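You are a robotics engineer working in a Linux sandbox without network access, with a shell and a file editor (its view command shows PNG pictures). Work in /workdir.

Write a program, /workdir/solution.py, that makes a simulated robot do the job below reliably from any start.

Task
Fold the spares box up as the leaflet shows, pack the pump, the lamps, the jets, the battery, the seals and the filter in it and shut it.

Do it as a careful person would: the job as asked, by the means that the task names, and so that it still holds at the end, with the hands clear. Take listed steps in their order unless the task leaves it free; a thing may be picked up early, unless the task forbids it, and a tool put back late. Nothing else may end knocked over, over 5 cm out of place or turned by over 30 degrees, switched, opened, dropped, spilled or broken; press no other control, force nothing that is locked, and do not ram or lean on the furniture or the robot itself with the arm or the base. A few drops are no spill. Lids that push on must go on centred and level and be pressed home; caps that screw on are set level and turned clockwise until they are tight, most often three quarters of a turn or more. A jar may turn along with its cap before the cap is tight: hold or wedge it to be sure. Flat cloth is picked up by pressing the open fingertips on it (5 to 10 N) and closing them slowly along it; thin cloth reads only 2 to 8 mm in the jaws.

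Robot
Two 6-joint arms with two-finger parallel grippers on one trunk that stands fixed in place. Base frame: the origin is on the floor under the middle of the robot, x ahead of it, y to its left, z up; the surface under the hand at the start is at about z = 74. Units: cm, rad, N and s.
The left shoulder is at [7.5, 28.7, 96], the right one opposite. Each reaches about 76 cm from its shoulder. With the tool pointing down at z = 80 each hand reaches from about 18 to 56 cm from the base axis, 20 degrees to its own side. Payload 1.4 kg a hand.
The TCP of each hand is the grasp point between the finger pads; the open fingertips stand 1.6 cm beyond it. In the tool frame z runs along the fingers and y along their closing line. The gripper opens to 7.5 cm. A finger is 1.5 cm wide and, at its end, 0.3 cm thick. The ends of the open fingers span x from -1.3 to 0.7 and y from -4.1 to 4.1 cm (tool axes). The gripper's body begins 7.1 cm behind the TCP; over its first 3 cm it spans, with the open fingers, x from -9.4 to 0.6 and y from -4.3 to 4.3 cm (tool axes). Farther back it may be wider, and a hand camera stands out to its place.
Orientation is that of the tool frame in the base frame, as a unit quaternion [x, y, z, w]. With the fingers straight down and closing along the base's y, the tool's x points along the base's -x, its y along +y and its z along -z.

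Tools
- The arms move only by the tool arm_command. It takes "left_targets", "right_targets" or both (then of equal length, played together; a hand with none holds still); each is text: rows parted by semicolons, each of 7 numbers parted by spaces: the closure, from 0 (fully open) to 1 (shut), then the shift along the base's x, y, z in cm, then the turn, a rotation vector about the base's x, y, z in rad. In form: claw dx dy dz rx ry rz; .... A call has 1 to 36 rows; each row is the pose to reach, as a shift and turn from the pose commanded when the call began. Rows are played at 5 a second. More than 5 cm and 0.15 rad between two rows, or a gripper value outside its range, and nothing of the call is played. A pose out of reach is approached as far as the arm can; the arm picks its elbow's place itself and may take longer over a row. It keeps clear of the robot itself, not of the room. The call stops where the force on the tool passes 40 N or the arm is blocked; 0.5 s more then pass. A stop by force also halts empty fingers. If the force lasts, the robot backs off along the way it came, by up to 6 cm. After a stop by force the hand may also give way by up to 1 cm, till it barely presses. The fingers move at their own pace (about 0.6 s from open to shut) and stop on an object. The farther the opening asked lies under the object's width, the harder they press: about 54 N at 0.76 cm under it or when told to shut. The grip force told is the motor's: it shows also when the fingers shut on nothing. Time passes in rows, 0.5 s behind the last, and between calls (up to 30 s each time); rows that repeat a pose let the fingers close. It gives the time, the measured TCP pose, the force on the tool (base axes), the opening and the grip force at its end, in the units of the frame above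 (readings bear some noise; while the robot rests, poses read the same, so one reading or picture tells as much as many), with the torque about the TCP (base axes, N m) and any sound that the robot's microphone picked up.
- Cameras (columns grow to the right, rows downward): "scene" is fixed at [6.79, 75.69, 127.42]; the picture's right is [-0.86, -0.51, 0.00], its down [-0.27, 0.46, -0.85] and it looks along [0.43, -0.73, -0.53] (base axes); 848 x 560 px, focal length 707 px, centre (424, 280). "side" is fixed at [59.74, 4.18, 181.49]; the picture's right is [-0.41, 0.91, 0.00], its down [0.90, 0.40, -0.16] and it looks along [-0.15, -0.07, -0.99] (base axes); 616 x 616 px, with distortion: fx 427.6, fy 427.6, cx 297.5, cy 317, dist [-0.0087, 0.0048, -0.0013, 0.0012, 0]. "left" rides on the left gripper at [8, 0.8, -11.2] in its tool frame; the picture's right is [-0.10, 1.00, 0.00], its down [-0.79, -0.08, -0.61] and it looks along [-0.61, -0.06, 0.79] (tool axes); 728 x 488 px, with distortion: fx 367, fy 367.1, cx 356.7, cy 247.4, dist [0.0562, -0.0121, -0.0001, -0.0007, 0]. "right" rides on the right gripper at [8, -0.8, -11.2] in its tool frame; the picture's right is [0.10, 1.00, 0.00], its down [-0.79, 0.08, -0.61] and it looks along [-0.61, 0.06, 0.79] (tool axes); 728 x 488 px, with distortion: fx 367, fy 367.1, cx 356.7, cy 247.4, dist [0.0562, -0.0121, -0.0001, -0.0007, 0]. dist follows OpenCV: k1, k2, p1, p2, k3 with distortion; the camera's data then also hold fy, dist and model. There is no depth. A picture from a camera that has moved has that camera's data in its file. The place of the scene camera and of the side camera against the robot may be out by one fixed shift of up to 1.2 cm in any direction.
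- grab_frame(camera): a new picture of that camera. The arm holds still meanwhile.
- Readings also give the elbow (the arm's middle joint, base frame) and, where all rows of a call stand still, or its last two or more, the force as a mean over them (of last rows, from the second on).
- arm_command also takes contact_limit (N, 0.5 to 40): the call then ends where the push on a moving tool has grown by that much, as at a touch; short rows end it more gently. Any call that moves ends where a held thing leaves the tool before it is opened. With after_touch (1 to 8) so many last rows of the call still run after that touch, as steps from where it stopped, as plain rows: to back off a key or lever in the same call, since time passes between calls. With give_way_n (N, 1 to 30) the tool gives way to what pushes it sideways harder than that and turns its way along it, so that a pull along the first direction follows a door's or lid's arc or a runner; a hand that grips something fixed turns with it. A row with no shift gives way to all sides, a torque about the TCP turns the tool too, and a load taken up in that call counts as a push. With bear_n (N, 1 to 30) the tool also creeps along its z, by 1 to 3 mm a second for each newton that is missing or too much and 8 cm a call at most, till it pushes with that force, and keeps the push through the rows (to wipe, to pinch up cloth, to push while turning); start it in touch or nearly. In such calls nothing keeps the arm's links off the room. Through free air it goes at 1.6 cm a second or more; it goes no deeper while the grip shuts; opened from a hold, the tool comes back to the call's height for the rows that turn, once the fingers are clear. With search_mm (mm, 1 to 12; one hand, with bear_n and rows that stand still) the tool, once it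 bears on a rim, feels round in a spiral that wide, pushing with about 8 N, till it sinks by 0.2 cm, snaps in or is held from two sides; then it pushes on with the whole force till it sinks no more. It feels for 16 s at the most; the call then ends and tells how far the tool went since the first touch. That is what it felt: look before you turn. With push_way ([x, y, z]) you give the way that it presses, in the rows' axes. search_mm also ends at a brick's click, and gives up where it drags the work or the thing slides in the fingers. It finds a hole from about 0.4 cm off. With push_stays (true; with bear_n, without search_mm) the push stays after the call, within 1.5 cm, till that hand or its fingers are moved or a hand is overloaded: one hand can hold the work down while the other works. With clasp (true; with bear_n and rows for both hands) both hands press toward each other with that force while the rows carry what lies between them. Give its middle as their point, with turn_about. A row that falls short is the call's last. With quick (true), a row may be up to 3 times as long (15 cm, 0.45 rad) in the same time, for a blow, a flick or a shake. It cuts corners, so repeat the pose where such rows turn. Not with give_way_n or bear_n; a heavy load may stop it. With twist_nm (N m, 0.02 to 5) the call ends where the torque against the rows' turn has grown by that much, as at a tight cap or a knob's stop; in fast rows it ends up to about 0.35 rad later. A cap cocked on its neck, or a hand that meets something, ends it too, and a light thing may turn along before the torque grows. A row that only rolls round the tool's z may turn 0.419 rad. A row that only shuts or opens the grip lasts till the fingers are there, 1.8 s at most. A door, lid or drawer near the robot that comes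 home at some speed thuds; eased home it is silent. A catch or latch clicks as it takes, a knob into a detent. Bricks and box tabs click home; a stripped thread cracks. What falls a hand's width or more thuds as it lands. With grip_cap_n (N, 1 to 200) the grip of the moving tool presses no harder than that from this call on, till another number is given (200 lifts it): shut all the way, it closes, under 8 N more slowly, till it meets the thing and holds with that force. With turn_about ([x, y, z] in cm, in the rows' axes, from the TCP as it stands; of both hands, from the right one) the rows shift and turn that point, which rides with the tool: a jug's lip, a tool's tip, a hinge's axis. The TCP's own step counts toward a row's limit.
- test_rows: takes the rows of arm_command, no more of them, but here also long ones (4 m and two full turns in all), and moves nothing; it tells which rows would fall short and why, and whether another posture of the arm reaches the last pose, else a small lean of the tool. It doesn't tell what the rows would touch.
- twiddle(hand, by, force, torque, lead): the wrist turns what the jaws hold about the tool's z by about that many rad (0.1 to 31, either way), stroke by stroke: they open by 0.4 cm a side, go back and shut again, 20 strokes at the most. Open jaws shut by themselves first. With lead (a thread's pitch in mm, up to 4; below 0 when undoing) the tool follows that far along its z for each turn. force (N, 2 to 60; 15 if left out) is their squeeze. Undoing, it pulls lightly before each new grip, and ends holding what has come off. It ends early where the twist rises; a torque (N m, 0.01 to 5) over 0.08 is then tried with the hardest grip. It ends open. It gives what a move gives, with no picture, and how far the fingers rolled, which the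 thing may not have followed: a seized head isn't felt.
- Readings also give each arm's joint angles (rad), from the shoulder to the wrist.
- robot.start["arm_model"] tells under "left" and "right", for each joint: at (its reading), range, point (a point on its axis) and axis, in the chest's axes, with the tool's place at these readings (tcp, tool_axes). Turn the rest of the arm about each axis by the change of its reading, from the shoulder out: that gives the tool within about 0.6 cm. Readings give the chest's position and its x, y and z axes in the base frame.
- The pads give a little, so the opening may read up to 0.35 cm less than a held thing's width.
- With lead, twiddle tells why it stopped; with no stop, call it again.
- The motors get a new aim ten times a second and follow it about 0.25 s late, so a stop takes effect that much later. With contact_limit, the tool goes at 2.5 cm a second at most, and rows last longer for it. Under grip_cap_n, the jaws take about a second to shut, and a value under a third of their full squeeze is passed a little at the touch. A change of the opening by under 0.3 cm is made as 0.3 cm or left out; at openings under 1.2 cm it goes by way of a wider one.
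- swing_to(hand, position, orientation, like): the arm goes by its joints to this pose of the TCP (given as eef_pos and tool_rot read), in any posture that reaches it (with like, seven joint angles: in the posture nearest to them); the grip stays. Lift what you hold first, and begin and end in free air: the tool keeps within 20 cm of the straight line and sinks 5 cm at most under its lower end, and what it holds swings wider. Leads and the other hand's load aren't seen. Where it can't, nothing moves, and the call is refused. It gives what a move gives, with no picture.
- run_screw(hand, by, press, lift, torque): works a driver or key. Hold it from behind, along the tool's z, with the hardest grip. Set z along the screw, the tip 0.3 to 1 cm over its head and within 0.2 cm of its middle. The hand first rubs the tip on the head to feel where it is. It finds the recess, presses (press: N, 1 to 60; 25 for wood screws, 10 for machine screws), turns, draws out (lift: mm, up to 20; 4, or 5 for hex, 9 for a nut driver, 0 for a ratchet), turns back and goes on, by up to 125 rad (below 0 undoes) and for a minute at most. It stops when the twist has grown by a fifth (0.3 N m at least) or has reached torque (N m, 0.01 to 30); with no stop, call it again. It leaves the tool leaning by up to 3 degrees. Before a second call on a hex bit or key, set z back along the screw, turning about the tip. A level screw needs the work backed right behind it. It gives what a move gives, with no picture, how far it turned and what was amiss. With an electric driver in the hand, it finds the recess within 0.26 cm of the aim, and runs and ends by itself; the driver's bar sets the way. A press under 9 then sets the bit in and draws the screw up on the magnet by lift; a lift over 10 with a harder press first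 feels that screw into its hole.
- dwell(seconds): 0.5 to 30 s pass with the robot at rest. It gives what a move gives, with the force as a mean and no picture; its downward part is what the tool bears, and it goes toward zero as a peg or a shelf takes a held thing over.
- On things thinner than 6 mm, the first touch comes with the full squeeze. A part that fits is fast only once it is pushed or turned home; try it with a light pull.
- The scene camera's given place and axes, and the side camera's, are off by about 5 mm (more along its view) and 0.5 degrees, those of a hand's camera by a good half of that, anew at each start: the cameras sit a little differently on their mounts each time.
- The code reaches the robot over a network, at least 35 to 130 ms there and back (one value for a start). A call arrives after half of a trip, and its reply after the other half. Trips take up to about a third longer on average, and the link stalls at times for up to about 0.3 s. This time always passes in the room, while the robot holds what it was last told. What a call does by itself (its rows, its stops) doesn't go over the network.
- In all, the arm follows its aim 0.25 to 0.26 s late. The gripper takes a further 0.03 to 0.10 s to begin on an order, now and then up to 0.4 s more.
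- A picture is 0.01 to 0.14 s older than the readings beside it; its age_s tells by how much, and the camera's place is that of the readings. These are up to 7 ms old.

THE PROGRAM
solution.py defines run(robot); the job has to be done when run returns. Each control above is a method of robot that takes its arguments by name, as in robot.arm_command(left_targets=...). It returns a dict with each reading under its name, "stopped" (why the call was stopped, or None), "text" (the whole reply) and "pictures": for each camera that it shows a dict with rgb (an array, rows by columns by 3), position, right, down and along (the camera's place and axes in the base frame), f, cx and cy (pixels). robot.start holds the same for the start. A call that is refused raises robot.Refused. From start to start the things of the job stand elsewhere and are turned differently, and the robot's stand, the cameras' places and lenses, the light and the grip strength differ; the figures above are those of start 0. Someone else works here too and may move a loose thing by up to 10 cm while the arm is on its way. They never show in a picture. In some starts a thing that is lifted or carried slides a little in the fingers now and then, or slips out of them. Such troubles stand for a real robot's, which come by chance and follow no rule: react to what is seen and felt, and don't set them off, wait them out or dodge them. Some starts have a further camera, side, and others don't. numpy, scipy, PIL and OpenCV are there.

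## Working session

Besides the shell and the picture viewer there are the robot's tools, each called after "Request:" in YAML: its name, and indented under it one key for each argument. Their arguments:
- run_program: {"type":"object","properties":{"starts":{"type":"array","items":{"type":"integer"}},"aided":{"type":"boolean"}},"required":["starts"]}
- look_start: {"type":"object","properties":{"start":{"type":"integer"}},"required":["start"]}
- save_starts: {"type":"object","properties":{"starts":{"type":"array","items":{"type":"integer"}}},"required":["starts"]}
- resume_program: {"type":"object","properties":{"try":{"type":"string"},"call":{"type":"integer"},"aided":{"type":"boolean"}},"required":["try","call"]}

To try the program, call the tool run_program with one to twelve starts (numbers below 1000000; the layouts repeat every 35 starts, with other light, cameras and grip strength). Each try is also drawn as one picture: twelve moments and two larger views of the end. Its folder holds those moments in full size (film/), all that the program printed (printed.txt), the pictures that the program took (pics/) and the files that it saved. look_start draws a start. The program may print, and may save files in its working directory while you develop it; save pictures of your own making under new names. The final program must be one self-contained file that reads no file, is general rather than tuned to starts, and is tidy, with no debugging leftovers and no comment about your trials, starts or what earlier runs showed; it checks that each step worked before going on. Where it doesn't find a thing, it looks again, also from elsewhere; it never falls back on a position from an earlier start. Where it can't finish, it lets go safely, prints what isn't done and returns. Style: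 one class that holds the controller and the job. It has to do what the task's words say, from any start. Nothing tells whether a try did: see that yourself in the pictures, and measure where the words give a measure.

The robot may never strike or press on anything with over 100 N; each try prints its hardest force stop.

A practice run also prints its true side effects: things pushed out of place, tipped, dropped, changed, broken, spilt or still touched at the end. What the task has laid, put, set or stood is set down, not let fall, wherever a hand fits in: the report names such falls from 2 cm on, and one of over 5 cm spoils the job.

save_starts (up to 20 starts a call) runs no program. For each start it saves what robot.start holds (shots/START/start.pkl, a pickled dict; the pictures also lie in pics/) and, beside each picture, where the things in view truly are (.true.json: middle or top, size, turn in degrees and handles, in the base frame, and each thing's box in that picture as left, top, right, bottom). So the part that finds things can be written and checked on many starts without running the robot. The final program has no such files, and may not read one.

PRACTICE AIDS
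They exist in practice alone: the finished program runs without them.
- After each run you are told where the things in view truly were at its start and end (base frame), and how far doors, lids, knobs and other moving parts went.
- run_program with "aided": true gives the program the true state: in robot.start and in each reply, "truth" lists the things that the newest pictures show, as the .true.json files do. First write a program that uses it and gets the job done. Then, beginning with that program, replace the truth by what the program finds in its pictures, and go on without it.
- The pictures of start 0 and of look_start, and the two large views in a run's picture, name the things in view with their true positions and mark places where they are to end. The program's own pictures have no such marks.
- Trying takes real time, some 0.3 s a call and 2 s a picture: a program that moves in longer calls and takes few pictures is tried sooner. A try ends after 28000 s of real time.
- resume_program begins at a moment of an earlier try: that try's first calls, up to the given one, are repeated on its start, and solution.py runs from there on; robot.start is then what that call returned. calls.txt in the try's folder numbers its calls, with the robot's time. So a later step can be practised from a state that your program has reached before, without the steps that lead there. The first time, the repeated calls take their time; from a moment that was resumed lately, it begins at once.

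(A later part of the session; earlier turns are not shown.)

```bash
cd /workdir; mkdir -p tools tmp; python3 -c "
import pickle, json, numpy as np, glob
for i in range(40):
    s=pickle.load(open(f'shots/{i}/start.pkl','rb'))
    T={}
    for f in glob.glob(f'shots/{i}/pics/*.true.json'):
        for t in json.load(open(f))['things']: T[t['name']]=t
    b=T['spares box']
    print(i,b['centre'],b['size'],b['yaw'],T['spares box inside']['size'], 'cams',list(s['pictures']), np.round(s['pictures']['scene']['position']), s['left_eef_pos'],s['right_eef_pos'], s['chest position'])
    print('    ',' | '.join(f\"{n} {T[n]['centre'][:2]} {T[n]['size']} {T[n]['yaw']}\" for n in T if not n.startswith('spares')))
"
```

```text
0 [48.6, -3.1, 74.1] [20.3, 16.3, 0.3] 12.0 [17.6, 12.6] cams ['scene', 'right', 'left', 'side'] [  7.  76. 127.] [26.0, 8.58, 101.48] [35.71, -16.86, 95.15] [-0.01, -0.0, 96.0]
     pump [38.9, 40.3] [5.0, 3.6, 2.0] -166.0 | lamps [66.6, 22.5] [5.6, 4.0, 1.7] -5.0 | jets [44.0, 34.9] [5.2, 2.6, 1.8] -174.0 | battery [47.0, -28.8] [7.0, 2.2, 2.0] 62.0 | seals [31.8, -30.3] [4.4, 3.4, 1.7] -78.0 | filter [57.1, -44.1] [4.6, 2.4, 2.1] -160.0
1 [43.8, -1.6, 74.1] [20.3, 16.3, 0.3] -2.0 [17.6, 12.6] cams ['scene', 'right', 'left', 'side'] [  2.  84. 119.] [30.91, 12.59, 100.77] [26.69, -46.22, 100.07] [0.0, -0.01, 96.01]
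     pump [28.2, 37.2] [5.0, 3.6, 2.0] -70.0 | lamps [46.8, 40.8] [5.6, 4.0, 1.7] -29.0 | jets [59.1, 39.3] [5.2, 2.6, 1.8] 72.0 | battery [61.9, -29.0] [7.0, 2.2, 2.0] 51.0 | seals [38.8, -30.8] [4.4, 3.4, 1.7] 42.0 | filter [52.6, -46.6] [4.6, 2.4, 2.1] -42.0
2 [43.8, -3.7, 74.1] [20.3, 16.3, 0.3] 0.0 [17.6, 12.6] cams ['scene', 'right', 'left', 'side'] [ 32. 102. 106.] [30.43, 13.55, 101.47] [31.9, -9.38, 95.2] [0.01, -0.01, 96.02]
     pump [40.6, 38.2] [5.0, 3.6, 2.0] 5.0 | lamps [55.5, 42.6] [5.6, 4.0, 1.7] -56.0 | jets [56.5, 31.5] [5.2, 2.6, 1.8] 2.0 | battery [28.3, -22.7] [7.0, 2.2, 2.0] -9.0 | seals [66.7, -32.0] [4.4, 3.4, 1.7] -116.0 | filter [39.8, -29.4] [4.6, 2.4, 2.1] 48.0
3 [43.2, 12.3, 74.1] [20.3, 16.3, 0.3] 1.0 [17.6, 12.6] cams ['scene', 'right', 'left', 'side'] [ 27. 105. 111.] [32.54, 29.77, 99.2] [37.79, -44.53, 94.98] [-0.01, 0.0, 96.0]
     pump [71.0, 42.9] [5.0, 3.6, 2.0] -44.0 | lamps [43.8, 57.4] [5.6, 4.0, 1.7] 38.0 | jets [60.2, 52.0] [5.2, 2.6, 1.8] -36.0 | battery [39.5, -32.0] [7.0, 2.2, 2.0] 125.0 | seals [36.9, -20.9] [4.4, 3.4, 1.7] 42.0 | filter [50.5, -15.8] [4.6, 2.4, 2.1] -66.0
4 [47.5, 1.4, 74.1] [20.3, 16.3, 0.3] -35.0 [17.6, 12.6] cams ['scene', 'right', 'left', 'side'] [  5. 131. 116.] [24.69, 48.05, 100.32] [31.67, -10.39, 95.11] [-0.0, 0.01, 96.0]
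     pump [36.8, 29.2] [5.0, 3.6, 2.0] -128.0 | lamps [52.3, 40.0] [5.6, 4.0, 1.7] 10.0 | jets [70.5, 52.1] [5.2, 2.6, 1.8] -178.0 | battery [48.9, -38.0] [7.0, 2.2, 2.0] -58.0 | seals [35.1, -21.3] [4.4, 3.4, 1.7] -89.0 | filter [50.6, -28.8] [4.6, 2.4, 2.1] 84.0
5 [53.3, 1.2, 74.1] [20.3, 16.3, 0.3] 17.0 [17.6, 12.6] cams ['scene', 'right', 'left', 'side'] [  2. 116. 124.] [31.16, 11.83, 95.22] [33.1, -52.14, 95.02] [0.01, 0.01, 95.99]
     pump [41.5, 40.4] [5.0, 3.6, 2.0] -34.0 | lamps [68.2, 32.3] [5.6, 4.0, 1.7] -108.0 | jets [29.6, 23.7] [5.2, 2.6, 1.8] -93.0 | battery [57.2, -28.2] [7.0, 2.2, 2.0] 148.0 | seals [53.6, -40.5] [4.4, 3.4, 1.7] -74.0 | filter [70.4, -23.6] [4.6, 2.4, 2.1] -177.0
6 [45.8, -2.4, 74.1] [20.3, 16.3, 0.3] 33.0 [17.6, 12.6] cams ['scene', 'right', 'left', 'side'] [ 80.  85. 125.] [31.99, 53.93, 95.27] [26.99, -45.86, 95.08] [-0.01, 0.02, 96.0]
     pump [34.6, 44.2] [5.0, 3.6, 2.0] 47.0 | lamps [47.3, 34.5] [5.6, 4.0, 1.7] 33.0 | jets [42.8, 42.2] [5.2, 2.6, 1.8] 107.0 | battery [43.3, -37.3] [7.0, 2.2, 2.0] 143.0 | seals [64.4, -37.7] [4.4, 3.4, 1.7] 180.0 | filter [64.2, -21.8] [4.6, 2.4, 2.1] 54.0
7 [44.3, -2.1, 74.1] [20.3, 16.3, 0.3] -2.0 [17.6, 12.6] cams ['scene', 'right', 'left', 'side'] [ 11.  83. 114.] [30.22, 14.48, 100.29] [25.85, -47.18, 100.16] [-0.02, 0.0, 96.01]
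     pump [69.5, 34.5] [5.0, 3.6, 2.0] 91.0 | lamps [42.2, 38.2] [5.6, 4.0, 1.7] -5.0 | jets [31.4, 35.5] [5.2, 2.6, 1.8] 61.0 | battery [64.8, -42.8] [7.0, 2.2, 2.0] 40.0 | seals [53.4, -44.2] [4.4, 3.4, 1.7] 135.0 | filter [45.1, -30.4] [4.6, 2.4, 2.1] 163.0
8 [45.0, -8.5, 74.1] [20.3, 16.3, 0.3] 45.0 [17.6, 12.6] cams ['scene', 'right', 'left', 'side'] [-19. 152. 140.] [27.88, 44.45, 95.23] [37.38, -22.0, 94.86] [0.02, 0.01, 96.0]
     pump [35.8, 27.3] [5.0, 3.6, 2.0] -117.0 | lamps [57.7, 23.5] [5.6, 4.0, 1.7] 148.0 | jets [55.0, 43.0] [5.2, 2.6, 1.8] 149.0 | battery [36.5, -42.8] [7.0, 2.2, 2.0] 2.0 | seals [36.7, -34.8] [4.4, 3.4, 1.7] -116.0 | filter [51.2, -32.6] [4.6, 2.4, 2.1] 167.0
9 [46.5, -9.6, 74.1] [20.3, 16.3, 0.3] -31.0 [17.6, 12.6] cams ['scene', 'right', 'left', 'side'] [  8. 123. 121.] [27.89, 43.86, 101.6] [32.52, -22.42, 99.7] [-0.02, -0.0, 96.0]
     pump [41.3, 30.5] [5.0, 3.6, 2.0] 97.0 | lamps [38.7, 21.6] [5.6, 4.0, 1.7] -145.0 | jets [39.6, 47.3] [5.2, 2.6, 1.8] -106.0 | battery [57.8, -39.0] [7.0, 2.2, 2.0] 176.0 | seals [36.3, -31.5] [4.4, 3.4, 1.7] 133.0 | filter [46.5, -48.7] [4.6, 2.4, 2.1] -49.0
10 [34.9, 1.3, 74.1] [20.3, 16.3, 0.3] -9.0 [17.6, 12.6] cams ['scene', 'right', 'left', 'side'] [ 13.  96. 108.] [29.39, 15.8, 100.96] [34.94, -49.84, 95.17] [-0.01, -0.01, 96.0]
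     pump [64.8, 42.1] [5.0, 3.6, 2.0] -92.0 | lamps [21.8, 36.0] [5.6, 4.0, 1.7] 100.0 | jets [48.6, 41.2] [5.2, 2.6, 1.8] -56.0 | battery [47.7, -23.5] [7.0, 2.2, 2.0] -49.0 | seals [22.6, -26.4] [4.4, 3.4, 1.7] 124.0 | filter [32.2, -39.1] [4.6, 2.4, 2.1] -131.0
11 [29.1, -7.5, 74.1] [20.3, 16.3, 0.3] 7.0 [17.6, 12.6] cams ['scene', 'right', 'left', 'side'] [ 13.  89. 126.] [27.84, 44.48, 97.28] [30.12, -14.43, 97.2] [-0.0, 0.01, 96.0]
     pump [45.1, 24.3] [5.0, 3.6, 2.0] -166.0 | lamps [22.7, 38.8] [5.6, 4.0, 1.7] 55.0 | jets [58.3, 34.9] [5.2, 2.6, 1.8] 174.0 | battery [51.0, -43.9] [7.0, 2.2, 2.0] 166.0 | seals [43.0, -37.2] [4.4, 3.4, 1.7] 58.0 | filter [36.9, -30.6] [4.6, 2.4, 2.1] 169.0
12 [49.8, 11.0, 74.1] [20.3, 16.3, 0.3] 146.0 [17.6, 12.6] cams ['scene', 'right', 'left', 'side'] [  4. 127. 120.] [32.64, 22.38, 98.44] [32.63, -7.49, 95.3] [-0.0, -0.01, 96.0]
     pump [32.4, 30.5] [5.0, 3.6, 2.0] -161.0 | lamps [43.4, 38.9] [5.6, 4.0, 1.7] 114.0 | jets [58.9, 39.9] [5.2, 2.6, 1.8] -109.0 | battery [30.3, -27.4] [7.0, 2.2, 2.0] 12.0 | seals [52.4, -27.1] [4.4, 3.4, 1.7] -141.0 | filter [68.6, -27.0] [4.6, 2.4, 2.1] -96.0
13 [42.3, 7.0, 74.1] [20.3, 16.3, 0.3] 169.0 [17.6, 12.6] cams ['scene', 'right', 'left', 'side'] [ 72. 105. 108.] [30.03, 55.68, 95.36] [31.59, -11.17, 95.28] [0.0, 0.01, 95.99]
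     pump [40.3, 34.5] [5.0, 3.6, 2.0] -91.0 | lamps [45.3, 53.0] [5.6, 4.0, 1.7] 16.0 | jets [64.5, 32.0] [5.2, 2.6, 1.8] 118.0 | battery [68.8, -25.7] [7.0, 2.2, 2.0] 88.0 | seals [49.5, -30.5] [4.4, 3.4, 1.7] -8.0 | filter [33.7, -35.0] [4.6, 2.4, 2.1] 140.0
14 [45.7, -4.0, 74.1] [20.3, 16.3, 0.3] 15.0 [17.6, 12.6] cams ['scene', 'right', 'left', 'side'] [ 19.  91. 104.] [27.22, 44.93, 99.89] [29.19, -16.32, 99.03] [0.01, -0.0, 96.0]
     pump [52.8, 29.7] [5.0, 3.6, 2.0] -47.0 | lamps [68.7, 38.9] [5.6, 4.0, 1.7] 93.0 | jets [70.9, 29.8] [5.2, 2.6, 1.8] -110.0 | battery [53.7, -37.9] [7.0, 2.2, 2.0] -178.0 | seals [34.4, -34.3] [4.4, 3.4, 1.7] -135.0 | filter [43.7, -43.4] [4.6, 2.4, 2.1] 138.0
15 [36.3, -16.5, 74.1] [20.3, 16.3, 0.3] -2.0 [17.6, 12.6] cams ['scene', 'right', 'left', 'side'] [ 13. 131. 111.] [37.38, 45.42, 94.92] [31.67, -23.74, 101.58] [0.01, -0.01, 96.0]
     pump [34.2, 37.2] [5.0, 3.6, 2.0] -132.0 | lamps [24.3, 40.3] [5.6, 4.0, 1.7] 9.0 | jets [31.0, 23.4] [5.2, 2.6, 1.8] 63.0 | battery [23.9, -46.6] [7.0, 2.2, 2.0] -16.0 | seals [22.5, -38.4] [4.4, 3.4, 1.7] -88.0 | filter [39.3, -45.5] [4.6, 2.4, 2.1] -149.0
16 [33.6, -18.3, 74.1] [20.3, 16.3, 0.3] -17.0 [17.6, 12.6] cams ['scene', 'right', 'left', 'side'] [ 12.  77. 127.] [29.33, 40.97, 95.04] [26.48, -58.51, 95.33] [-0.0, 0.01, 96.02]
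     pump [45.3, 26.5] [5.0, 3.6, 2.0] 17.0 | lamps [31.6, 33.5] [5.6, 4.0, 1.7] -118.0 | jets [40.2, 37.7] [5.2, 2.6, 1.8] 167.0 | battery [36.6, -54.6] [7.0, 2.2, 2.0] 119.0 | seals [27.1, -48.7] [4.4, 3.4, 1.7] -176.0 | filter [58.1, -25.8] [4.6, 2.4, 2.1] -165.0
17 [41.9, -5.8, 74.1] [20.3, 16.3, 0.3] -19.0 [17.6, 12.6] cams ['scene', 'right', 'left', 'side'] [  9.  90. 103.] [32.92, 52.23, 95.18] [32.48, -52.81, 95.21] [0.02, 0.0, 96.01]
     pump [36.8, 35.2] [5.0, 3.6, 2.0] -26.0 | lamps [50.4, 42.3] [5.6, 4.0, 1.7] 179.0 | jets [59.7, 35.9] [5.2, 2.6, 1.8] 48.0 | battery [69.6, -20.6] [7.0, 2.2, 2.0] 163.0 | seals [52.0, -43.8] [4.4, 3.4, 1.7] -5.0 | filter [34.7, -36.3] [4.6, 2.4, 2.1] -122.0
18 [47.5, 2.6, 74.1] [20.3, 16.3, 0.3] 11.0 [17.6, 12.6] cams ['scene', 'right', 'left', 'side'] [ 14.  96. 114.] [28.62, 17.22, 101.4] [27.97, -43.31, 100.24] [0.0, 0.01, 95.99]
     pump [37.8, 45.7] [5.0, 3.6, 2.0] -67.0 | lamps [57.7, 53.1] [5.6, 4.0, 1.7] 78.0 | jets [54.8, 44.3] [5.2, 2.6, 1.8] 157.0 | battery [45.5, -23.0] [7.0, 2.2, 2.0] 32.0 | seals [53.3, -30.2] [4.4, 3.4, 1.7] 82.0 | filter [44.7, -37.0] [4.6, 2.4, 2.1] 39.0
19 [42.6, -10.4, 74.1] [20.3, 16.3, 0.3] -16.0 [17.6, 12.6] cams ['scene', 'right', 'left', 'side'] [  1.  85. 111.] [35.23, 49.39, 95.17] [24.44, -48.58, 101.34] [-0.02, 0.02, 95.98]
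     pump [72.3, 32.6] [5.0, 3.6, 2.0] -159.0 | lamps [29.0, 15.9] [5.6, 4.0, 1.7] -52.0 | jets [40.4, 43.3] [5.2, 2.6, 1.8] -116.0 | battery [53.9, -40.6] [7.0, 2.2, 2.0] 31.0 | seals [28.5, -33.2] [4.4, 3.4, 1.7] 132.0 | filter [52.6, -33.2] [4.6, 2.4, 2.1] -109.0
20 [48.5, -15.7, 74.1] [20.3, 16.3, 0.3] -5.0 [17.6, 12.6] cams ['scene', 'right', 'left', 'side'] [ 25.  87. 109.] [28.55, 42.81, 97.34] [23.26, -49.55, 99.24] [0.0, -0.01, 95.99]
     pump [51.4, 30.8] [5.0, 3.6, 2.0] -61.0 | lamps [59.0, 26.4] [5.6, 4.0, 1.7] -171.0 | jets [72.5, 33.5] [5.2, 2.6, 1.8] 99.0 | battery [63.7, -42.4] [7.0, 2.2, 2.0] 115.0 | seals [47.1, -49.7] [4.4, 3.4, 1.7] -138.0 | filter [71.0, -37.6] [4.6, 2.4, 2.1] 171.0
21 [50.1, 5.8, 74.1] [20.3, 16.3, 0.3] 32.0 [17.6, 12.6] cams ['scene', 'right', 'left', 'side'] [ -7. 126. 119.] [21.65, 50.71, 99.84] [37.54, -45.32, 95.09] [-0.01, 0.0, 95.99]
     pump [56.8, 52.5] [5.0, 3.6, 2.0] 44.0 | lamps [46.1, 55.1] [5.6, 4.0, 1.7] -157.0 | jets [64.9, 43.3] [5.2, 2.6, 1.8] -146.0 | battery [74.1, -18.4] [7.0, 2.2, 2.0] -34.0 | seals [50.3, -24.4] [4.4, 3.4, 1.7] -28.0 | filter [71.6, 4.3] [4.6, 2.4, 2.1] -101.0
22 [46.6, 8.9, 74.1] [20.3, 16.3, 0.3] -6.0 [17.6, 12.6] cams ['scene', 'right', 'left', 'side'] [  2. 134. 112.] [27.63, 57.54, 95.3] [36.34, -46.54, 95.14] [0.01, 0.0, 96.0]
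     pump [40.0, 53.7] [5.0, 3.6, 2.0] -102.0 | lamps [55.8, 48.0] [5.6, 4.0, 1.7] -65.0 | jets [74.8, 33.2] [5.2, 2.6, 1.8] 77.0 | battery [65.7, -10.7] [7.0, 2.2, 2.0] 132.0 | seals [67.4, -21.0] [4.4, 3.4, 1.7] -64.0 | filter [47.3, -29.6] [4.6, 2.4, 2.1] -47.0
23 [47.2, -0.9, 74.1] [20.3, 16.3, 0.3] -3.0 [17.6, 12.6] cams ['scene', 'right', 'left', 'side'] [ 16.  95. 120.] [35.3, 17.96, 95.14] [34.59, -49.65, 95.05] [0.02, -0.0, 96.01]
     pump [29.1, 28.2] [5.0, 3.6, 2.0] 81.0 | lamps [40.7, 53.7] [5.6, 4.0, 1.7] -6.0 | jets [28.9, 41.8] [5.2, 2.6, 1.8] -138.0 | battery [32.4, -24.2] [7.0, 2.2, 2.0] -20.0 | seals [32.0, -37.8] [4.4, 3.4, 1.7] 108.0 | filter [46.1, -24.7] [4.6, 2.4, 2.1] 1.0
24 [35.7, 10.1, 74.1] [20.3, 16.3, 0.3] 2.0 [17.6, 12.6] cams ['scene', 'right', 'left', 'side'] [  5.  98. 125.] [27.79, 18.52, 102.23] [32.35, -8.75, 95.17] [0.01, 0.0, 96.0]
     pump [61.3, 39.1] [5.0, 3.6, 2.0] 53.0 | lamps [48.2, 44.6] [5.6, 4.0, 1.7] -114.0 | jets [29.4, 52.4] [5.2, 2.6, 1.8] 135.0 | battery [32.9, -22.3] [7.0, 2.2, 2.0] 42.0 | seals [64.1, -27.1] [4.4, 3.4, 1.7] -7.0 | filter [41.0, -27.0] [4.6, 2.4, 2.1] 166.0
25 [41.5, -1.1, 74.1] [20.3, 16.3, 0.3] -1.0 [17.6, 12.6] cams ['scene', 'right', 'left', 'side'] [ 12.  90. 112.] [37.42, 28.24, 95.16] [28.33, -43.04, 100.6] [0.01, 0.01, 95.98]
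     pump [51.7, 45.3] [5.0, 3.6, 2.0] 50.0 | lamps [40.7, 47.0] [5.6, 4.0, 1.7] 178.0 | jets [28.8, 45.8] [5.2, 2.6, 1.8] -55.0 | battery [51.6, -34.9] [7.0, 2.2, 2.0] 143.0 | seals [71.5, -10.6] [4.4, 3.4, 1.7] -46.0 | filter [60.3, -30.4] [4.6, 2.4, 2.1] -161.0
26 [48.6, 8.1, 74.1] [20.3, 16.3, 0.3] 19.0 [17.6, 12.6] cams ['scene', 'right', 'left', 'side'] [ -6.  92. 108.] [23.33, 49.38, 97.79] [28.63, -43.05, 101.35] [-0.01, -0.01, 95.99]
     pump [35.2, 44.8] [5.0, 3.6, 2.0] -179.0 | lamps [49.9, 57.3] [5.6, 4.0, 1.7] -158.0 | jets [64.3, 27.3] [5.2, 2.6, 1.8] -107.0 | battery [62.1, -19.9] [7.0, 2.2, 2.0] 135.0 | seals [41.1, -30.2] [4.4, 3.4, 1.7] -55.0 | filter [67.6, -28.0] [4.6, 2.4, 2.1] -3.0
27 [40.5, -14.6, 74.1] [20.3, 16.3, 0.3] -13.0 [17.6, 12.6] cams ['scene', 'right', 'left', 'side'] [-13. 156. 122.] [37.6, 45.05, 95.01] [21.35, -51.03, 101.61] [-0.01, -0.0, 96.0]
     pump [29.5, 28.7] [5.0, 3.6, 2.0] -178.0 | lamps [35.3, 21.1] [5.6, 4.0, 1.7] 67.0 | jets [56.4, 26.3] [5.2, 2.6, 1.8] -164.0 | battery [61.2, -35.6] [7.0, 2.2, 2.0] 168.0 | seals [47.1, -55.2] [4.4, 3.4, 1.7] -27.0 | filter [50.4, -47.2] [4.6, 2.4, 2.1] -107.0
28 [48.5, -13.8, 74.1] [20.3, 16.3, 0.3] -8.0 [17.6, 12.6] cams ['scene', 'right', 'left', 'side'] [ 62.  85. 116.] [28.51, 42.91, 100.03] [34.65, -18.92, 95.22] [-0.0, -0.01, 95.99]
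     pump [51.1, 41.8] [5.0, 3.6, 2.0] -170.0 | lamps [71.3, 16.5] [5.6, 4.0, 1.7] 74.0 | jets [40.2, 30.8] [5.2, 2.6, 1.8] 125.0 | battery [55.4, -43.2] [7.0, 2.2, 2.0] -163.0 | seals [42.0, -48.3] [4.4, 3.4, 1.7] -126.0 | filter [31.5, -31.6] [4.6, 2.4, 2.1] 133.0
29 [37.8, 4.5, 74.1] [20.3, 16.3, 0.3] -30.0 [17.6, 12.6] cams ['scene', 'right', 'left', 'side'] [ 73. 136. 124.] [28.18, 57.49, 95.27] [26.92, -4.97, 100.56] [-0.01, 0.0, 96.0]
     pump [47.0, 53.0] [5.0, 3.6, 2.0] -147.0 | lamps [57.6, 39.6] [5.6, 4.0, 1.7] -90.0 | jets [34.3, 36.0] [5.2, 2.6, 1.8] -139.0 | battery [33.1, -26.9] [7.0, 2.2, 2.0] -101.0 | seals [24.9, -24.0] [4.4, 3.4, 1.7] 31.0 | filter [58.7, -24.8] [4.6, 2.4, 2.1] 177.0
30 [41.4, -13.3, 74.1] [20.3, 16.3, 0.3] 3.0 [17.6, 12.6] cams ['scene', 'right', 'left', 'side'] [ 24.  92. 103.] [28.29, 43.22, 95.11] [32.66, -22.25, 98.82] [-0.01, 0.01, 96.02]
     pump [43.2, 42.6] [5.0, 3.6, 2.0] -45.0 | lamps [43.3, 25.8] [5.6, 4.0, 1.7] 132.0 | jets [56.1, 34.7] [5.2, 2.6, 1.8] -118.0 | battery [44.1, -43.8] [7.0, 2.2, 2.0] -128.0 | seals [27.8, -45.3] [4.4, 3.4, 1.7] 133.0 | filter [58.8, -34.2] [4.6, 2.4, 2.1] -83.0
31 [39.7, 6.5, 74.1] [20.3, 16.3, 0.3] 141.0 [17.6, 12.6] cams ['scene', 'right', 'left', 'side'] [  6.  82. 121.] [35.18, 17.91, 95.25] [32.5, -7.41, 95.26] [0.01, -0.01, 96.01]
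     pump [52.3, 29.0] [5.0, 3.6, 2.0] -146.0 | lamps [41.6, 43.7] [5.6, 4.0, 1.7] 157.0 | jets [54.7, 41.8] [5.2, 2.6, 1.8] -54.0 | battery [55.6, -22.6] [7.0, 2.2, 2.0] -107.0 | seals [46.8, -28.7] [4.4, 3.4, 1.7] 80.0 | filter [52.6, -32.7] [4.6, 2.4, 2.1] 90.0
32 [48.9, 14.2, 74.1] [20.3, 16.3, 0.3] 34.0 [17.6, 12.6] cams ['scene', 'right', 'left', 'side'] [  7.  94. 112.] [32.05, 28.64, 95.22] [29.64, -41.01, 98.37] [0.02, 0.0, 95.99]
     pump [46.8, 55.9] [5.0, 3.6, 2.0] 23.0 | lamps [54.1, 46.5] [5.6, 4.0, 1.7] 11.0 | jets [75.5, 39.7] [5.2, 2.6, 1.8] 58.0 | battery [63.4, -9.0] [7.0, 2.2, 2.0] -96.0 | seals [43.4, -29.9] [4.4, 3.4, 1.7] 81.0 | filter [67.3, -19.6] [4.6, 2.4, 2.1] -93.0
33 [44.6, 10.4, 74.1] [20.3, 16.3, 0.3] 169.0 [17.6, 12.6] cams ['scene', 'right', 'left', 'side'] [  4. 118. 136.] [28.9, 16.66, 101.09] [36.28, -47.71, 95.08] [-0.01, -0.01, 95.98]
     pump [54.8, 40.3] [5.0, 3.6, 2.0] 55.0 | lamps [50.7, 47.9] [5.6, 4.0, 1.7] 10.0 | jets [41.2, 37.1] [5.2, 2.6, 1.8] -86.0 | battery [36.1, -35.5] [7.0, 2.2, 2.0] -18.0 | seals [33.1, -27.8] [4.4, 3.4, 1.7] 143.0 | filter [58.4, -21.0] [4.6, 2.4, 2.1] 89.0
34 [50.7, -5.3, 74.1] [20.3, 16.3, 0.3] -14.0 [17.6, 12.6] cams ['scene', 'right', 'left', 'side'] [ 75.  87. 127.] [33.4, 51.76, 95.09] [30.87, -12.83, 95.2] [0.02, -0.0, 96.01]
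     pump [47.6, 39.8] [5.0, 3.6, 2.0] -130.0 | lamps [69.2, 28.6] [5.6, 4.0, 1.7] -28.0 | jets [56.1, 33.4] [5.2, 2.6, 1.8] -54.0 | battery [51.4, -35.1] [7.0, 2.2, 2.0] -166.0 | seals [42.3, -33.8] [4.4, 3.4, 1.7] 157.0 | filter [62.0, -31.9] [4.6, 2.4, 2.1] -47.0
35 [48.6, -3.1, 74.1] [20.3, 16.3, 0.3] 12.0 [17.6, 12.6] cams ['scene', 'right', 'left', 'side'] [ -6.  74. 114.] [31.23, 11.52, 95.19] [36.05, -16.02, 95.13] [-0.02, -0.0, 96.0]
     pump [38.9, 40.3] [5.0, 3.6, 2.0] -166.0 | lamps [66.6, 22.5] [5.6, 4.0, 1.7] -5.0 | jets [44.0, 34.9] [5.2, 2.6, 1.8] -174.0 | battery [47.0, -28.8] [7.0, 2.2, 2.0] 62.0 | seals [31.8, -30.3] [4.4, 3.4, 1.7] -78.0 | filter [57.1, -44.1] [4.6, 2.4, 2.1] -160.0
36 [43.8, -1.6, 74.1] [20.3, 16.3, 0.3] -2.0 [17.6, 12.6] cams ['scene', 'right', 'left', 'side'] [ 12.  88. 112.] [36.06, 16.51, 95.16] [33.02, -52.11, 95.14] [0.01, -0.02, 95.99]
     pump [28.2, 37.2] [5.0, 3.6, 2.0] -70.0 | lamps [46.8, 40.8] [5.6, 4.0, 1.7] -29.0 | jets [59.1, 39.3] [5.2, 2.6, 1.8] 72.0 | battery [61.9, -29.0] [7.0, 2.2, 2.0] 51.0 | seals [38.8, -30.8] [4.4, 3.4, 1.7] 42.0 | filter [52.6, -46.6] [4.6, 2.4, 2.1] -42.0
37 [43.8, -3.7, 74.1] [20.3, 16.3, 0.3] 0.0 [17.6, 12.6] cams ['scene', 'right', 'left', 'side'] [-10. 126. 123.] [37.53, 21.38, 95.19] [36.11, -16.15, 95.12] [-0.0, -0.0, 95.99]
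     pump [40.6, 38.2] [5.0, 3.6, 2.0] 5.0 | lamps [55.5, 42.6] [5.6, 4.0, 1.7] -56.0 | jets [56.5, 31.5] [5.2, 2.6, 1.8] 2.0 | battery [28.3, -22.7] [7.0, 2.2, 2.0] -9.0 | seals [66.7, -32.0] [4.4, 3.4, 1.7] -116.0 | filter [39.8, -29.4] [4.6, 2.4, 2.1] 48.0
38 [43.2, 12.3, 74.1] [20.3, 16.3, 0.3] 1.0 [17.6, 12.6] cams ['scene', 'right', 'left', 'side'] [-27. 162. 139.] [25.72, 58.85, 95.27] [26.78, -5.93, 98.48] [-0.01, -0.0, 96.01]
     pump [71.0, 42.9] [5.0, 3.6, 2.0] -44.0 | lamps [43.8, 57.4] [5.6, 4.0, 1.7] 38.0 | jets [60.2, 52.0] [5.2, 2.6, 1.8] -36.0 | battery [39.5, -32.0] [7.0, 2.2, 2.0] 125.0 | seals [36.9, -20.9] [4.4, 3.4, 1.7] 42.0 | filter [50.5, -15.8] [4.6, 2.4, 2.1] -66.0
39 [47.5, 1.5, 74.1] [20.3, 16.3, 0.3] -35.0 [17.6, 12.6] cams ['scene', 'right', 'left', 'side'] [  9.  96. 108.] [35.71, 16.91, 95.16] [31.26, -11.6, 98.19] [0.01, -0.01, 96.01]
     pump [36.8, 29.2] [5.0, 3.6, 2.0] -128.0 | lamps [52.3, 40.0] [5.6, 4.0, 1.7] 10.0 | jets [70.5, 52.1] [5.2, 2.6, 1.8] -178.0 | battery [48.9, -38.0] [7.0, 2.2, 2.0] -58.0 | seals [35.1, -21.3] [4.4, 3.4, 1.7] -89.0 | filter [50.6, -28.8] [4.6, 2.4, 2.1] 84.0
```

```bash
cd /workdir; cat > tools/montage.py <<'EOF'
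import sys, cv2, numpy as np
def montage(files, cols, w, out, labels=None):
    ims=[]
    for i,f in enumerate(files):
        im=cv2.imread(f) if isinstance(f,str) else f
        h=int(round(im.shape[0]*w/im.shape[1]))
        im=cv2.resize(im,(w,h),interpolation=cv2.INTER_AREA)
        lab=labels[i] if labels else (f.split('/')[-1] if isinstance(f,str) else str(i))
        cv2.putText(im,lab,(4,16),cv2.FONT_HERSHEY_SIMPLEX,0.5,(0,255,255),1,cv2.LINE_AA)
        ims.append(im)
    H=max(i.shape[0] for i in ims)
    ims=[np.pad(i,((0,H-i.shape[0]),(0,0),(0,0))) for i in ims]
    while len(ims)%cols: ims.append(np.zeros_like(ims[0]))
    cv2.imwrite(out,np.vstack([np.hstack(ims[r:r+cols]) for r in range(0,len(ims),cols)]))
if __name__=='__main__':
    montage(sys.argv[4:],int(sys.argv[2]),int(sys.argv[3]),sys.argv[1])
EOF
python3 -c "
import sys; sys.path.insert(0,'tools')
from montage import *
montage([f'shots/{i}/pics/000_side.png' for i in range(20)],5,380,'tmp/m1.png',[str(i) for i in range(20)])
montage([f'shots/{i}/pics/000_scene.png' for i in range(20)],4,480,'tmp/m2.png',[str(i) for i in range(20)])
"
```

```text
(no output)
```

View /workdir/tmp/m1.png

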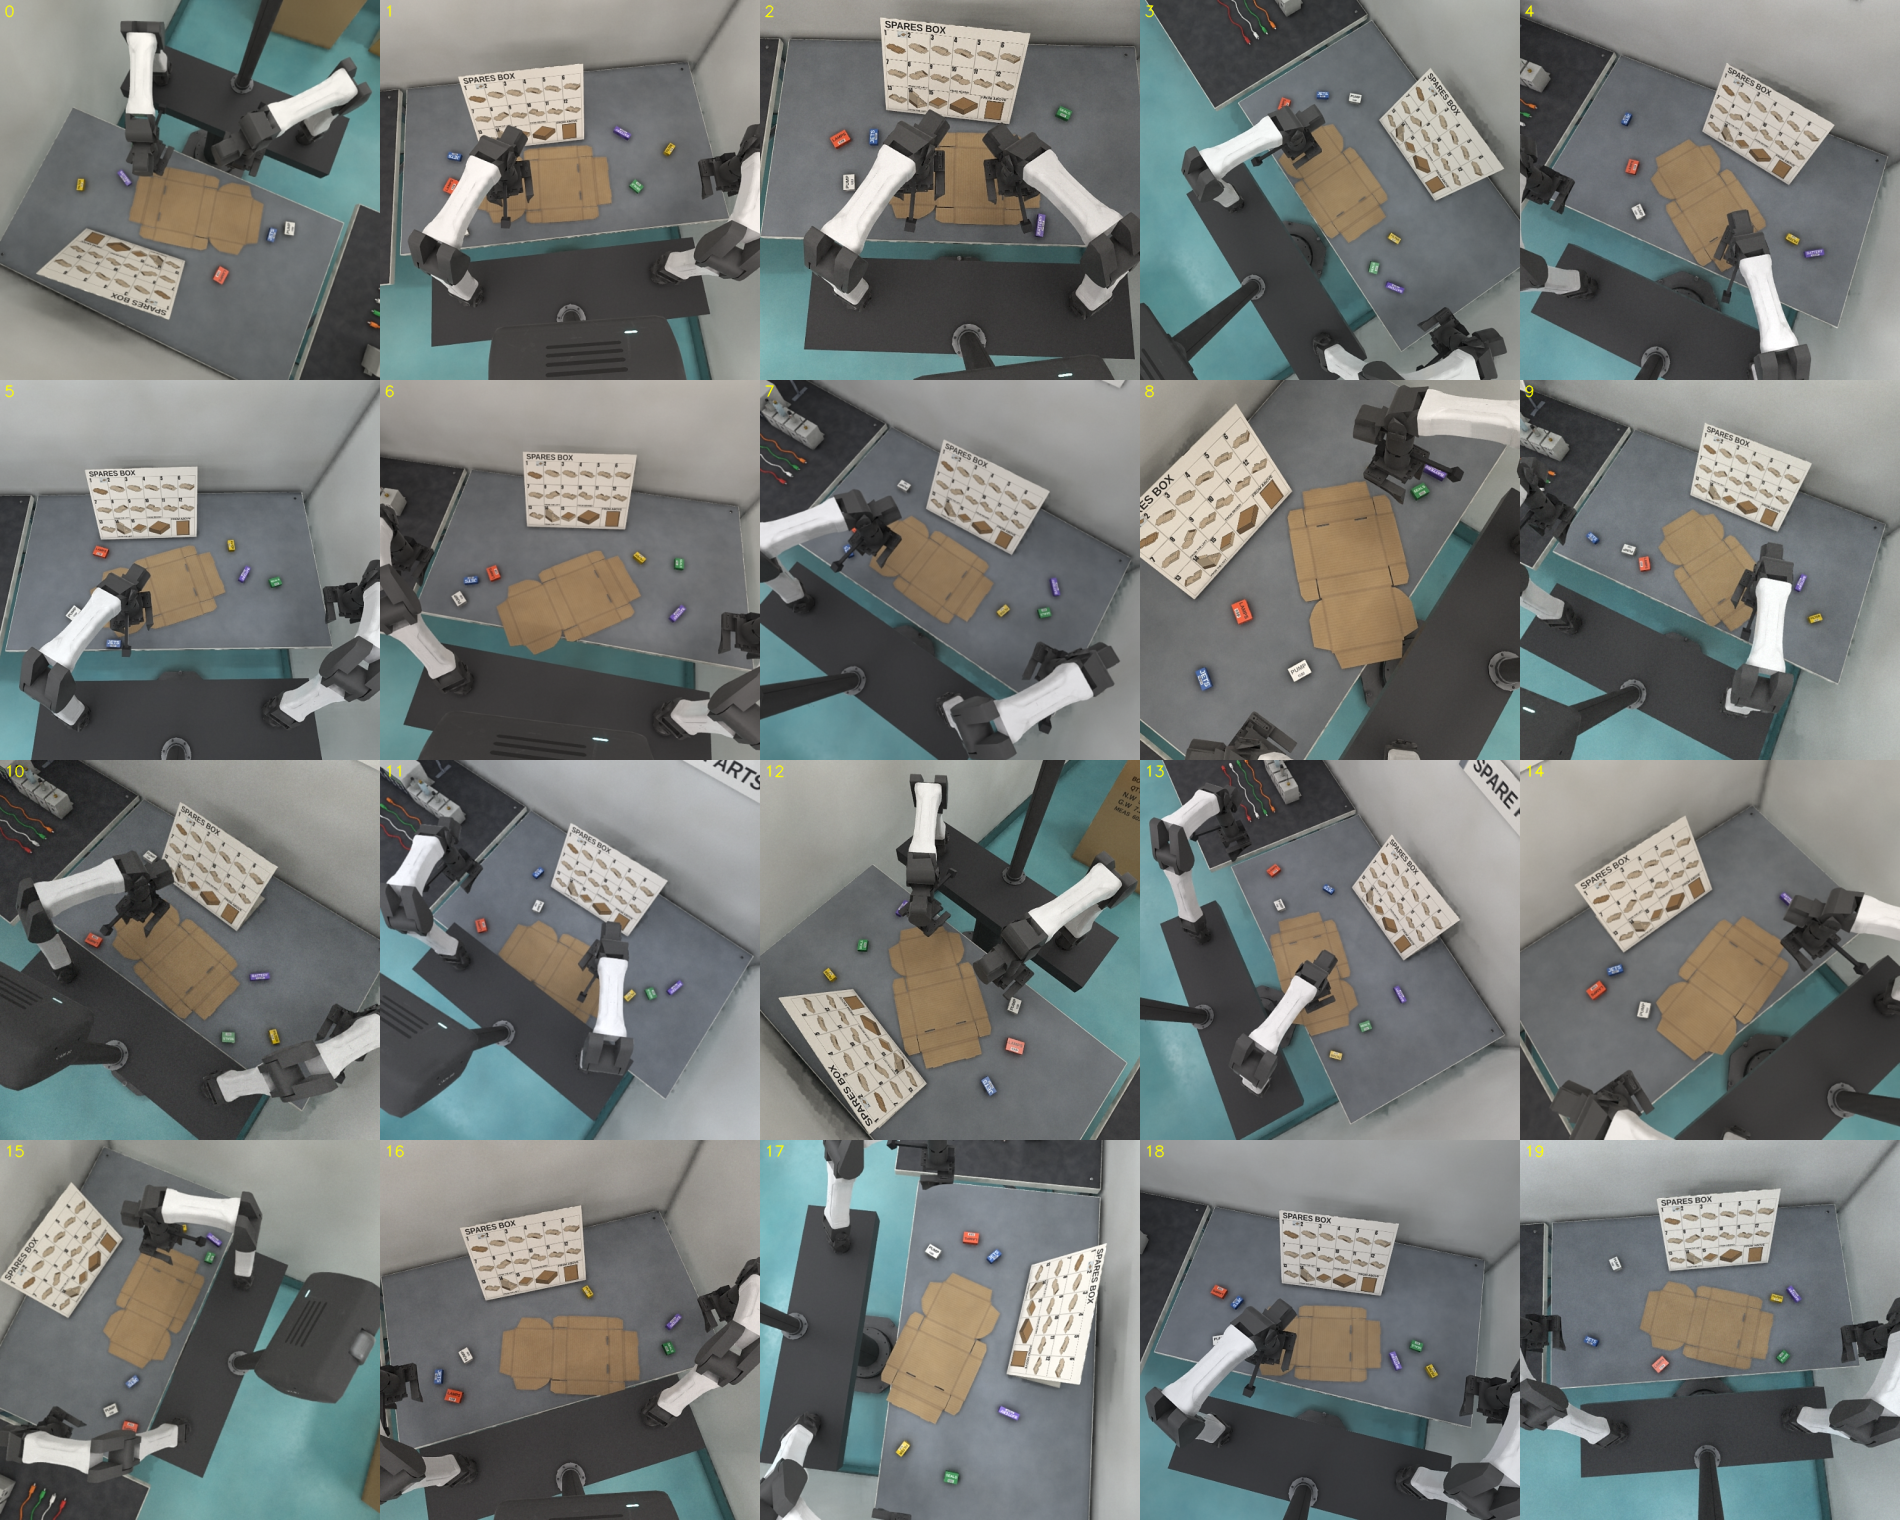

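View /workdir/tmp/m2.png

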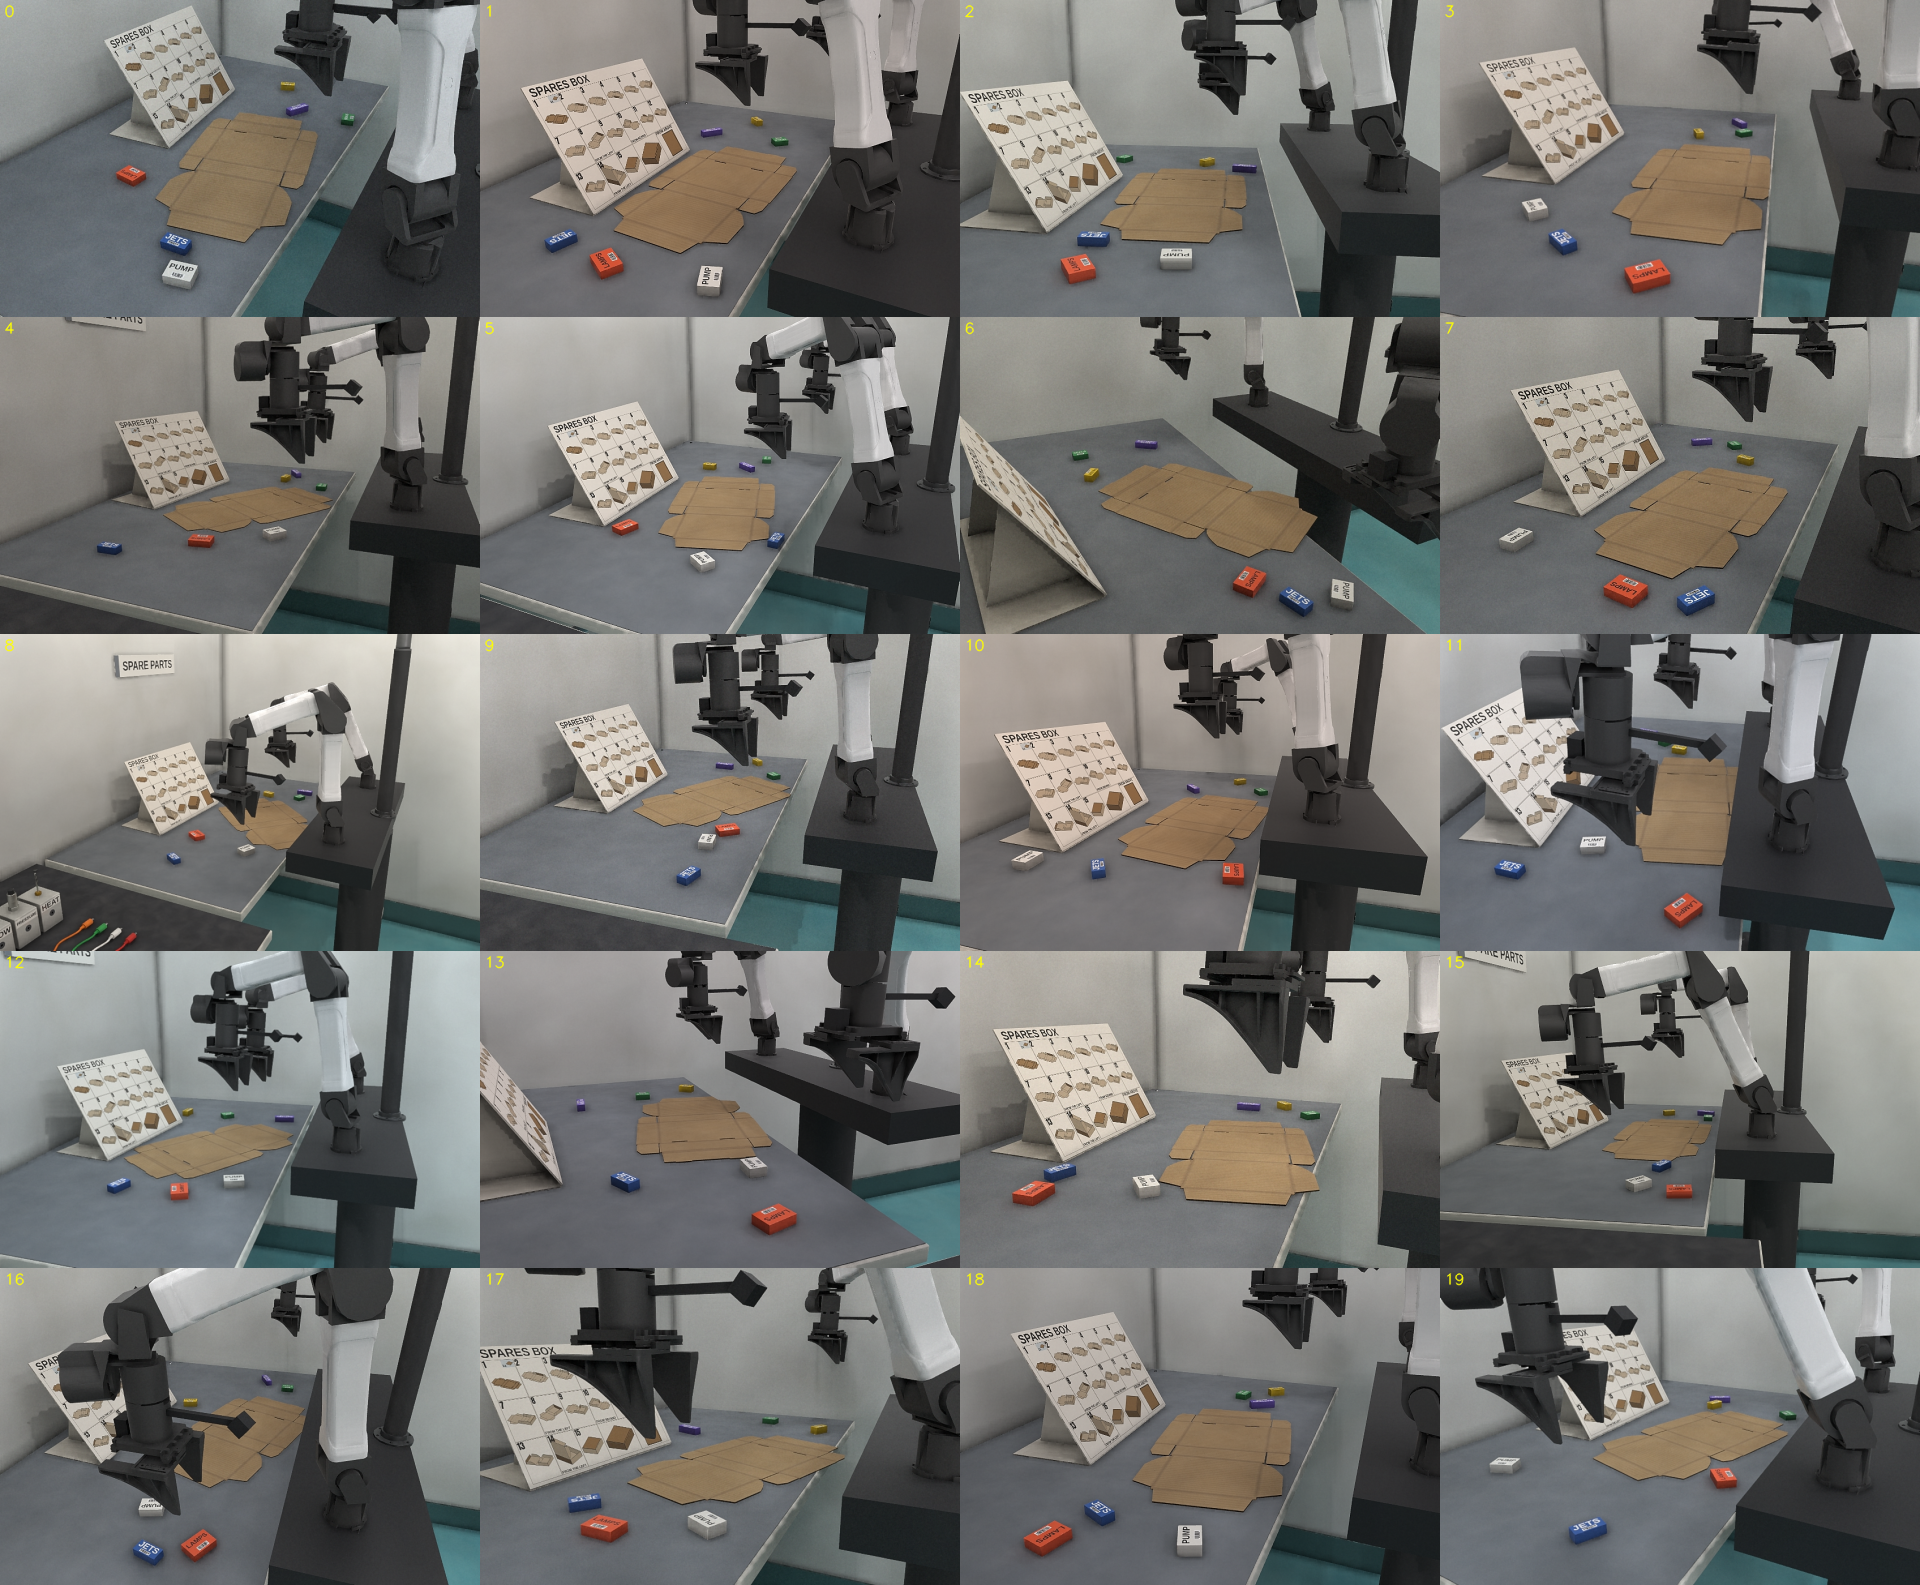

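```bash
cd /workdir; cat > tools/kin.py <<'EOF'
import numpy as np
from scipy.spatial.transform import Rotation as Rot
class Arm:
    def __init__(s, model, chest_p=(0,0,96), chest_ax=np.eye(3)):
        s.idx=[0,1,3,4,5,6]
        s.at=np.array(model['at'])[s.idx]
        s.rng=np.array(model['range'])[s.idx]
        C=np.array(chest_ax).T
        s.pt=np.array(model['point'])[s.idx]@C.T+np.array(chest_p)
        s.ax=np.array(model['axis'])[s.idx]@C.T
        s.ax/=np.linalg.norm(s.ax,axis=1)[:,None]
        s.tcp=C@np.array(model['tcp'])+np.array(chest_p)
        s.R0=C@np.array(model['tool_axes']).T
        s.R0=Rot.from_matrix(s.R0).as_matrix()
    def fk(s,q,full=False):
        R=np.eye(3);t=np.zeros(3);P=[];A=[]
        for i in range(6):
            P.append(R@s.pt[i]+t);A.append(R@s.ax[i])
            a=s.ax[i];th=q[i]-s.at[i]
            K=np.array([[0,-a[2],a[1]],[a[2],0,-a[0]],[-a[1],a[0],0]])
            Ri=np.eye(3)+np.sin(th)*K+(1-np.cos(th))*K@K
            t=R@(s.pt[i]-Ri@s.pt[i])+t;R=R@Ri
        p=R@s.tcp+t
        if full: return p,R@s.R0,np.array(P),np.array(A)
        return p,R@s.R0
    def jac(s,q):
        p,R,P,A=s.fk(q,True)
        return p,R,np.vstack([np.cross(A,p-P).T,A.T])
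    def ik(s,p,R,q0=None,it=80):
        q=np.array(s.at if q0 is None else q0,float)
        W=np.array([1,1,1,20,20,20.])
        for k in range(it):
            pp,RR,J=s.jac(q)
            e=np.r_[p-pp,Rot.from_matrix(R@RR.T).as_rotvec()]*W
            if np.linalg.norm(e)<1e-3:break
            J=J*W[:,None]
            dq=np.linalg.solve(J.T@J+0.5*np.eye(6),J.T@e)
            m=np.abs(dq).max()
            if m>0.3:dq*=0.3/m
            q=np.clip(q+dq,s.rng[:,0],s.rng[:,1])
        return q,np.linalg.norm(e)
EOF
python3 -c "
import sys,pickle; sys.path.insert(0,'tools')
from kin import *
np.set_printoptions(precision=2,suppress=True)
s=pickle.load(open('shots/0/start.pkl','rb'))
for h in ['left','right']:
    a=Arm(s['arm_model'][h])
    p,R,P,A=a.fk(np.zeros(6),True)
    print(h,p,R,P,A,a.rng,sep='\n')
"
cat > solution.py <<'EOF'
import numpy as np, pickle
from scipy.spatial.transform import Rotation as Rot
def run(robot):
    def go(hand,p,R):
        try:
            r=robot.swing_to(hand=hand,position=[float(x) for x in p],orientation=[float(x) for x in Rot.from_matrix(R).as_quat()])
            print(r['text'])
        except robot.Refused as e:
            print('refused',e)
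    D=np.diag([-1.,1,-1])
    def Ry(a): return Rot.from_euler('y',a,degrees=True).as_matrix()
    def Rz(a): return Rot.from_euler('z',a,degrees=True).as_matrix()
    go('left',[35,35,105],D)
    for p,t in [([52,-2,99],-35),([56,-2,92],-35),([56,-10,92],-35),([56,6,92],-35),([58,6,87],-35),([58,-10,87],-35),([60,6,96],-35),([60,-10,96],-35)]:
        go('right',p,Ry(t)@D)
        r=robot.grab_frame(camera='right')
    print(r.keys())
    print(r['text'])
EOF
```

```text
left
[  6.4   13.38 154.3 ]
[[ 1.  0. -0.]
 [-0. -0. -1.]
 [-0.  1. -0.]]
[[  6.    30.    91.91]
 [  8.    30.    96.  ]
 [  8.    29.99 122.4 ]
 [  2.01  30.   146.9 ]
 [ -1.94  30.   154.3 ]
 [  2.    26.47 154.29]]
[[ 0.  0. -1.]
 [ 0.  1.  0.]
 [ 0.  1.  0.]
 [ 0.  1. -0.]
 [-1.  0.  0.]
 [ 0.  1.  0.]]
[[-2.58  3.02]
 [-1.54  2.06]
 [ 0.03  3.05]
 [-1.54  1.54]
 [ 0.03  3.11]
 [-2.06  2.06]]
right
[  6.4  -13.37 154.31]
[[ 1.  0.  0.]
 [-0.  0.  1.]
 [ 0. -1.  0.]]
[[  6.   -30.    91.91]
 [  8.   -30.    96.  ]
 [  8.   -29.99 122.4 ]
 [  2.   -30.   146.9 ]
 [ -1.96 -30.   154.3 ]
 [  2.   -26.47 154.3 ]]
[[ 0.  0.  1.]
 [ 0.  1.  0.]
 [ 0.  1. -0.]
 [ 0.  1. -0.]
 [ 1. -0.  0.]
 [ 0.  1.  0.]]
[[-2.58  3.02]
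 [-1.54  2.06]
 [ 0.03  3.05]
 [-1.54  1.54]
 [ 0.03  3.11]
 [-2.06  2.06]]
```

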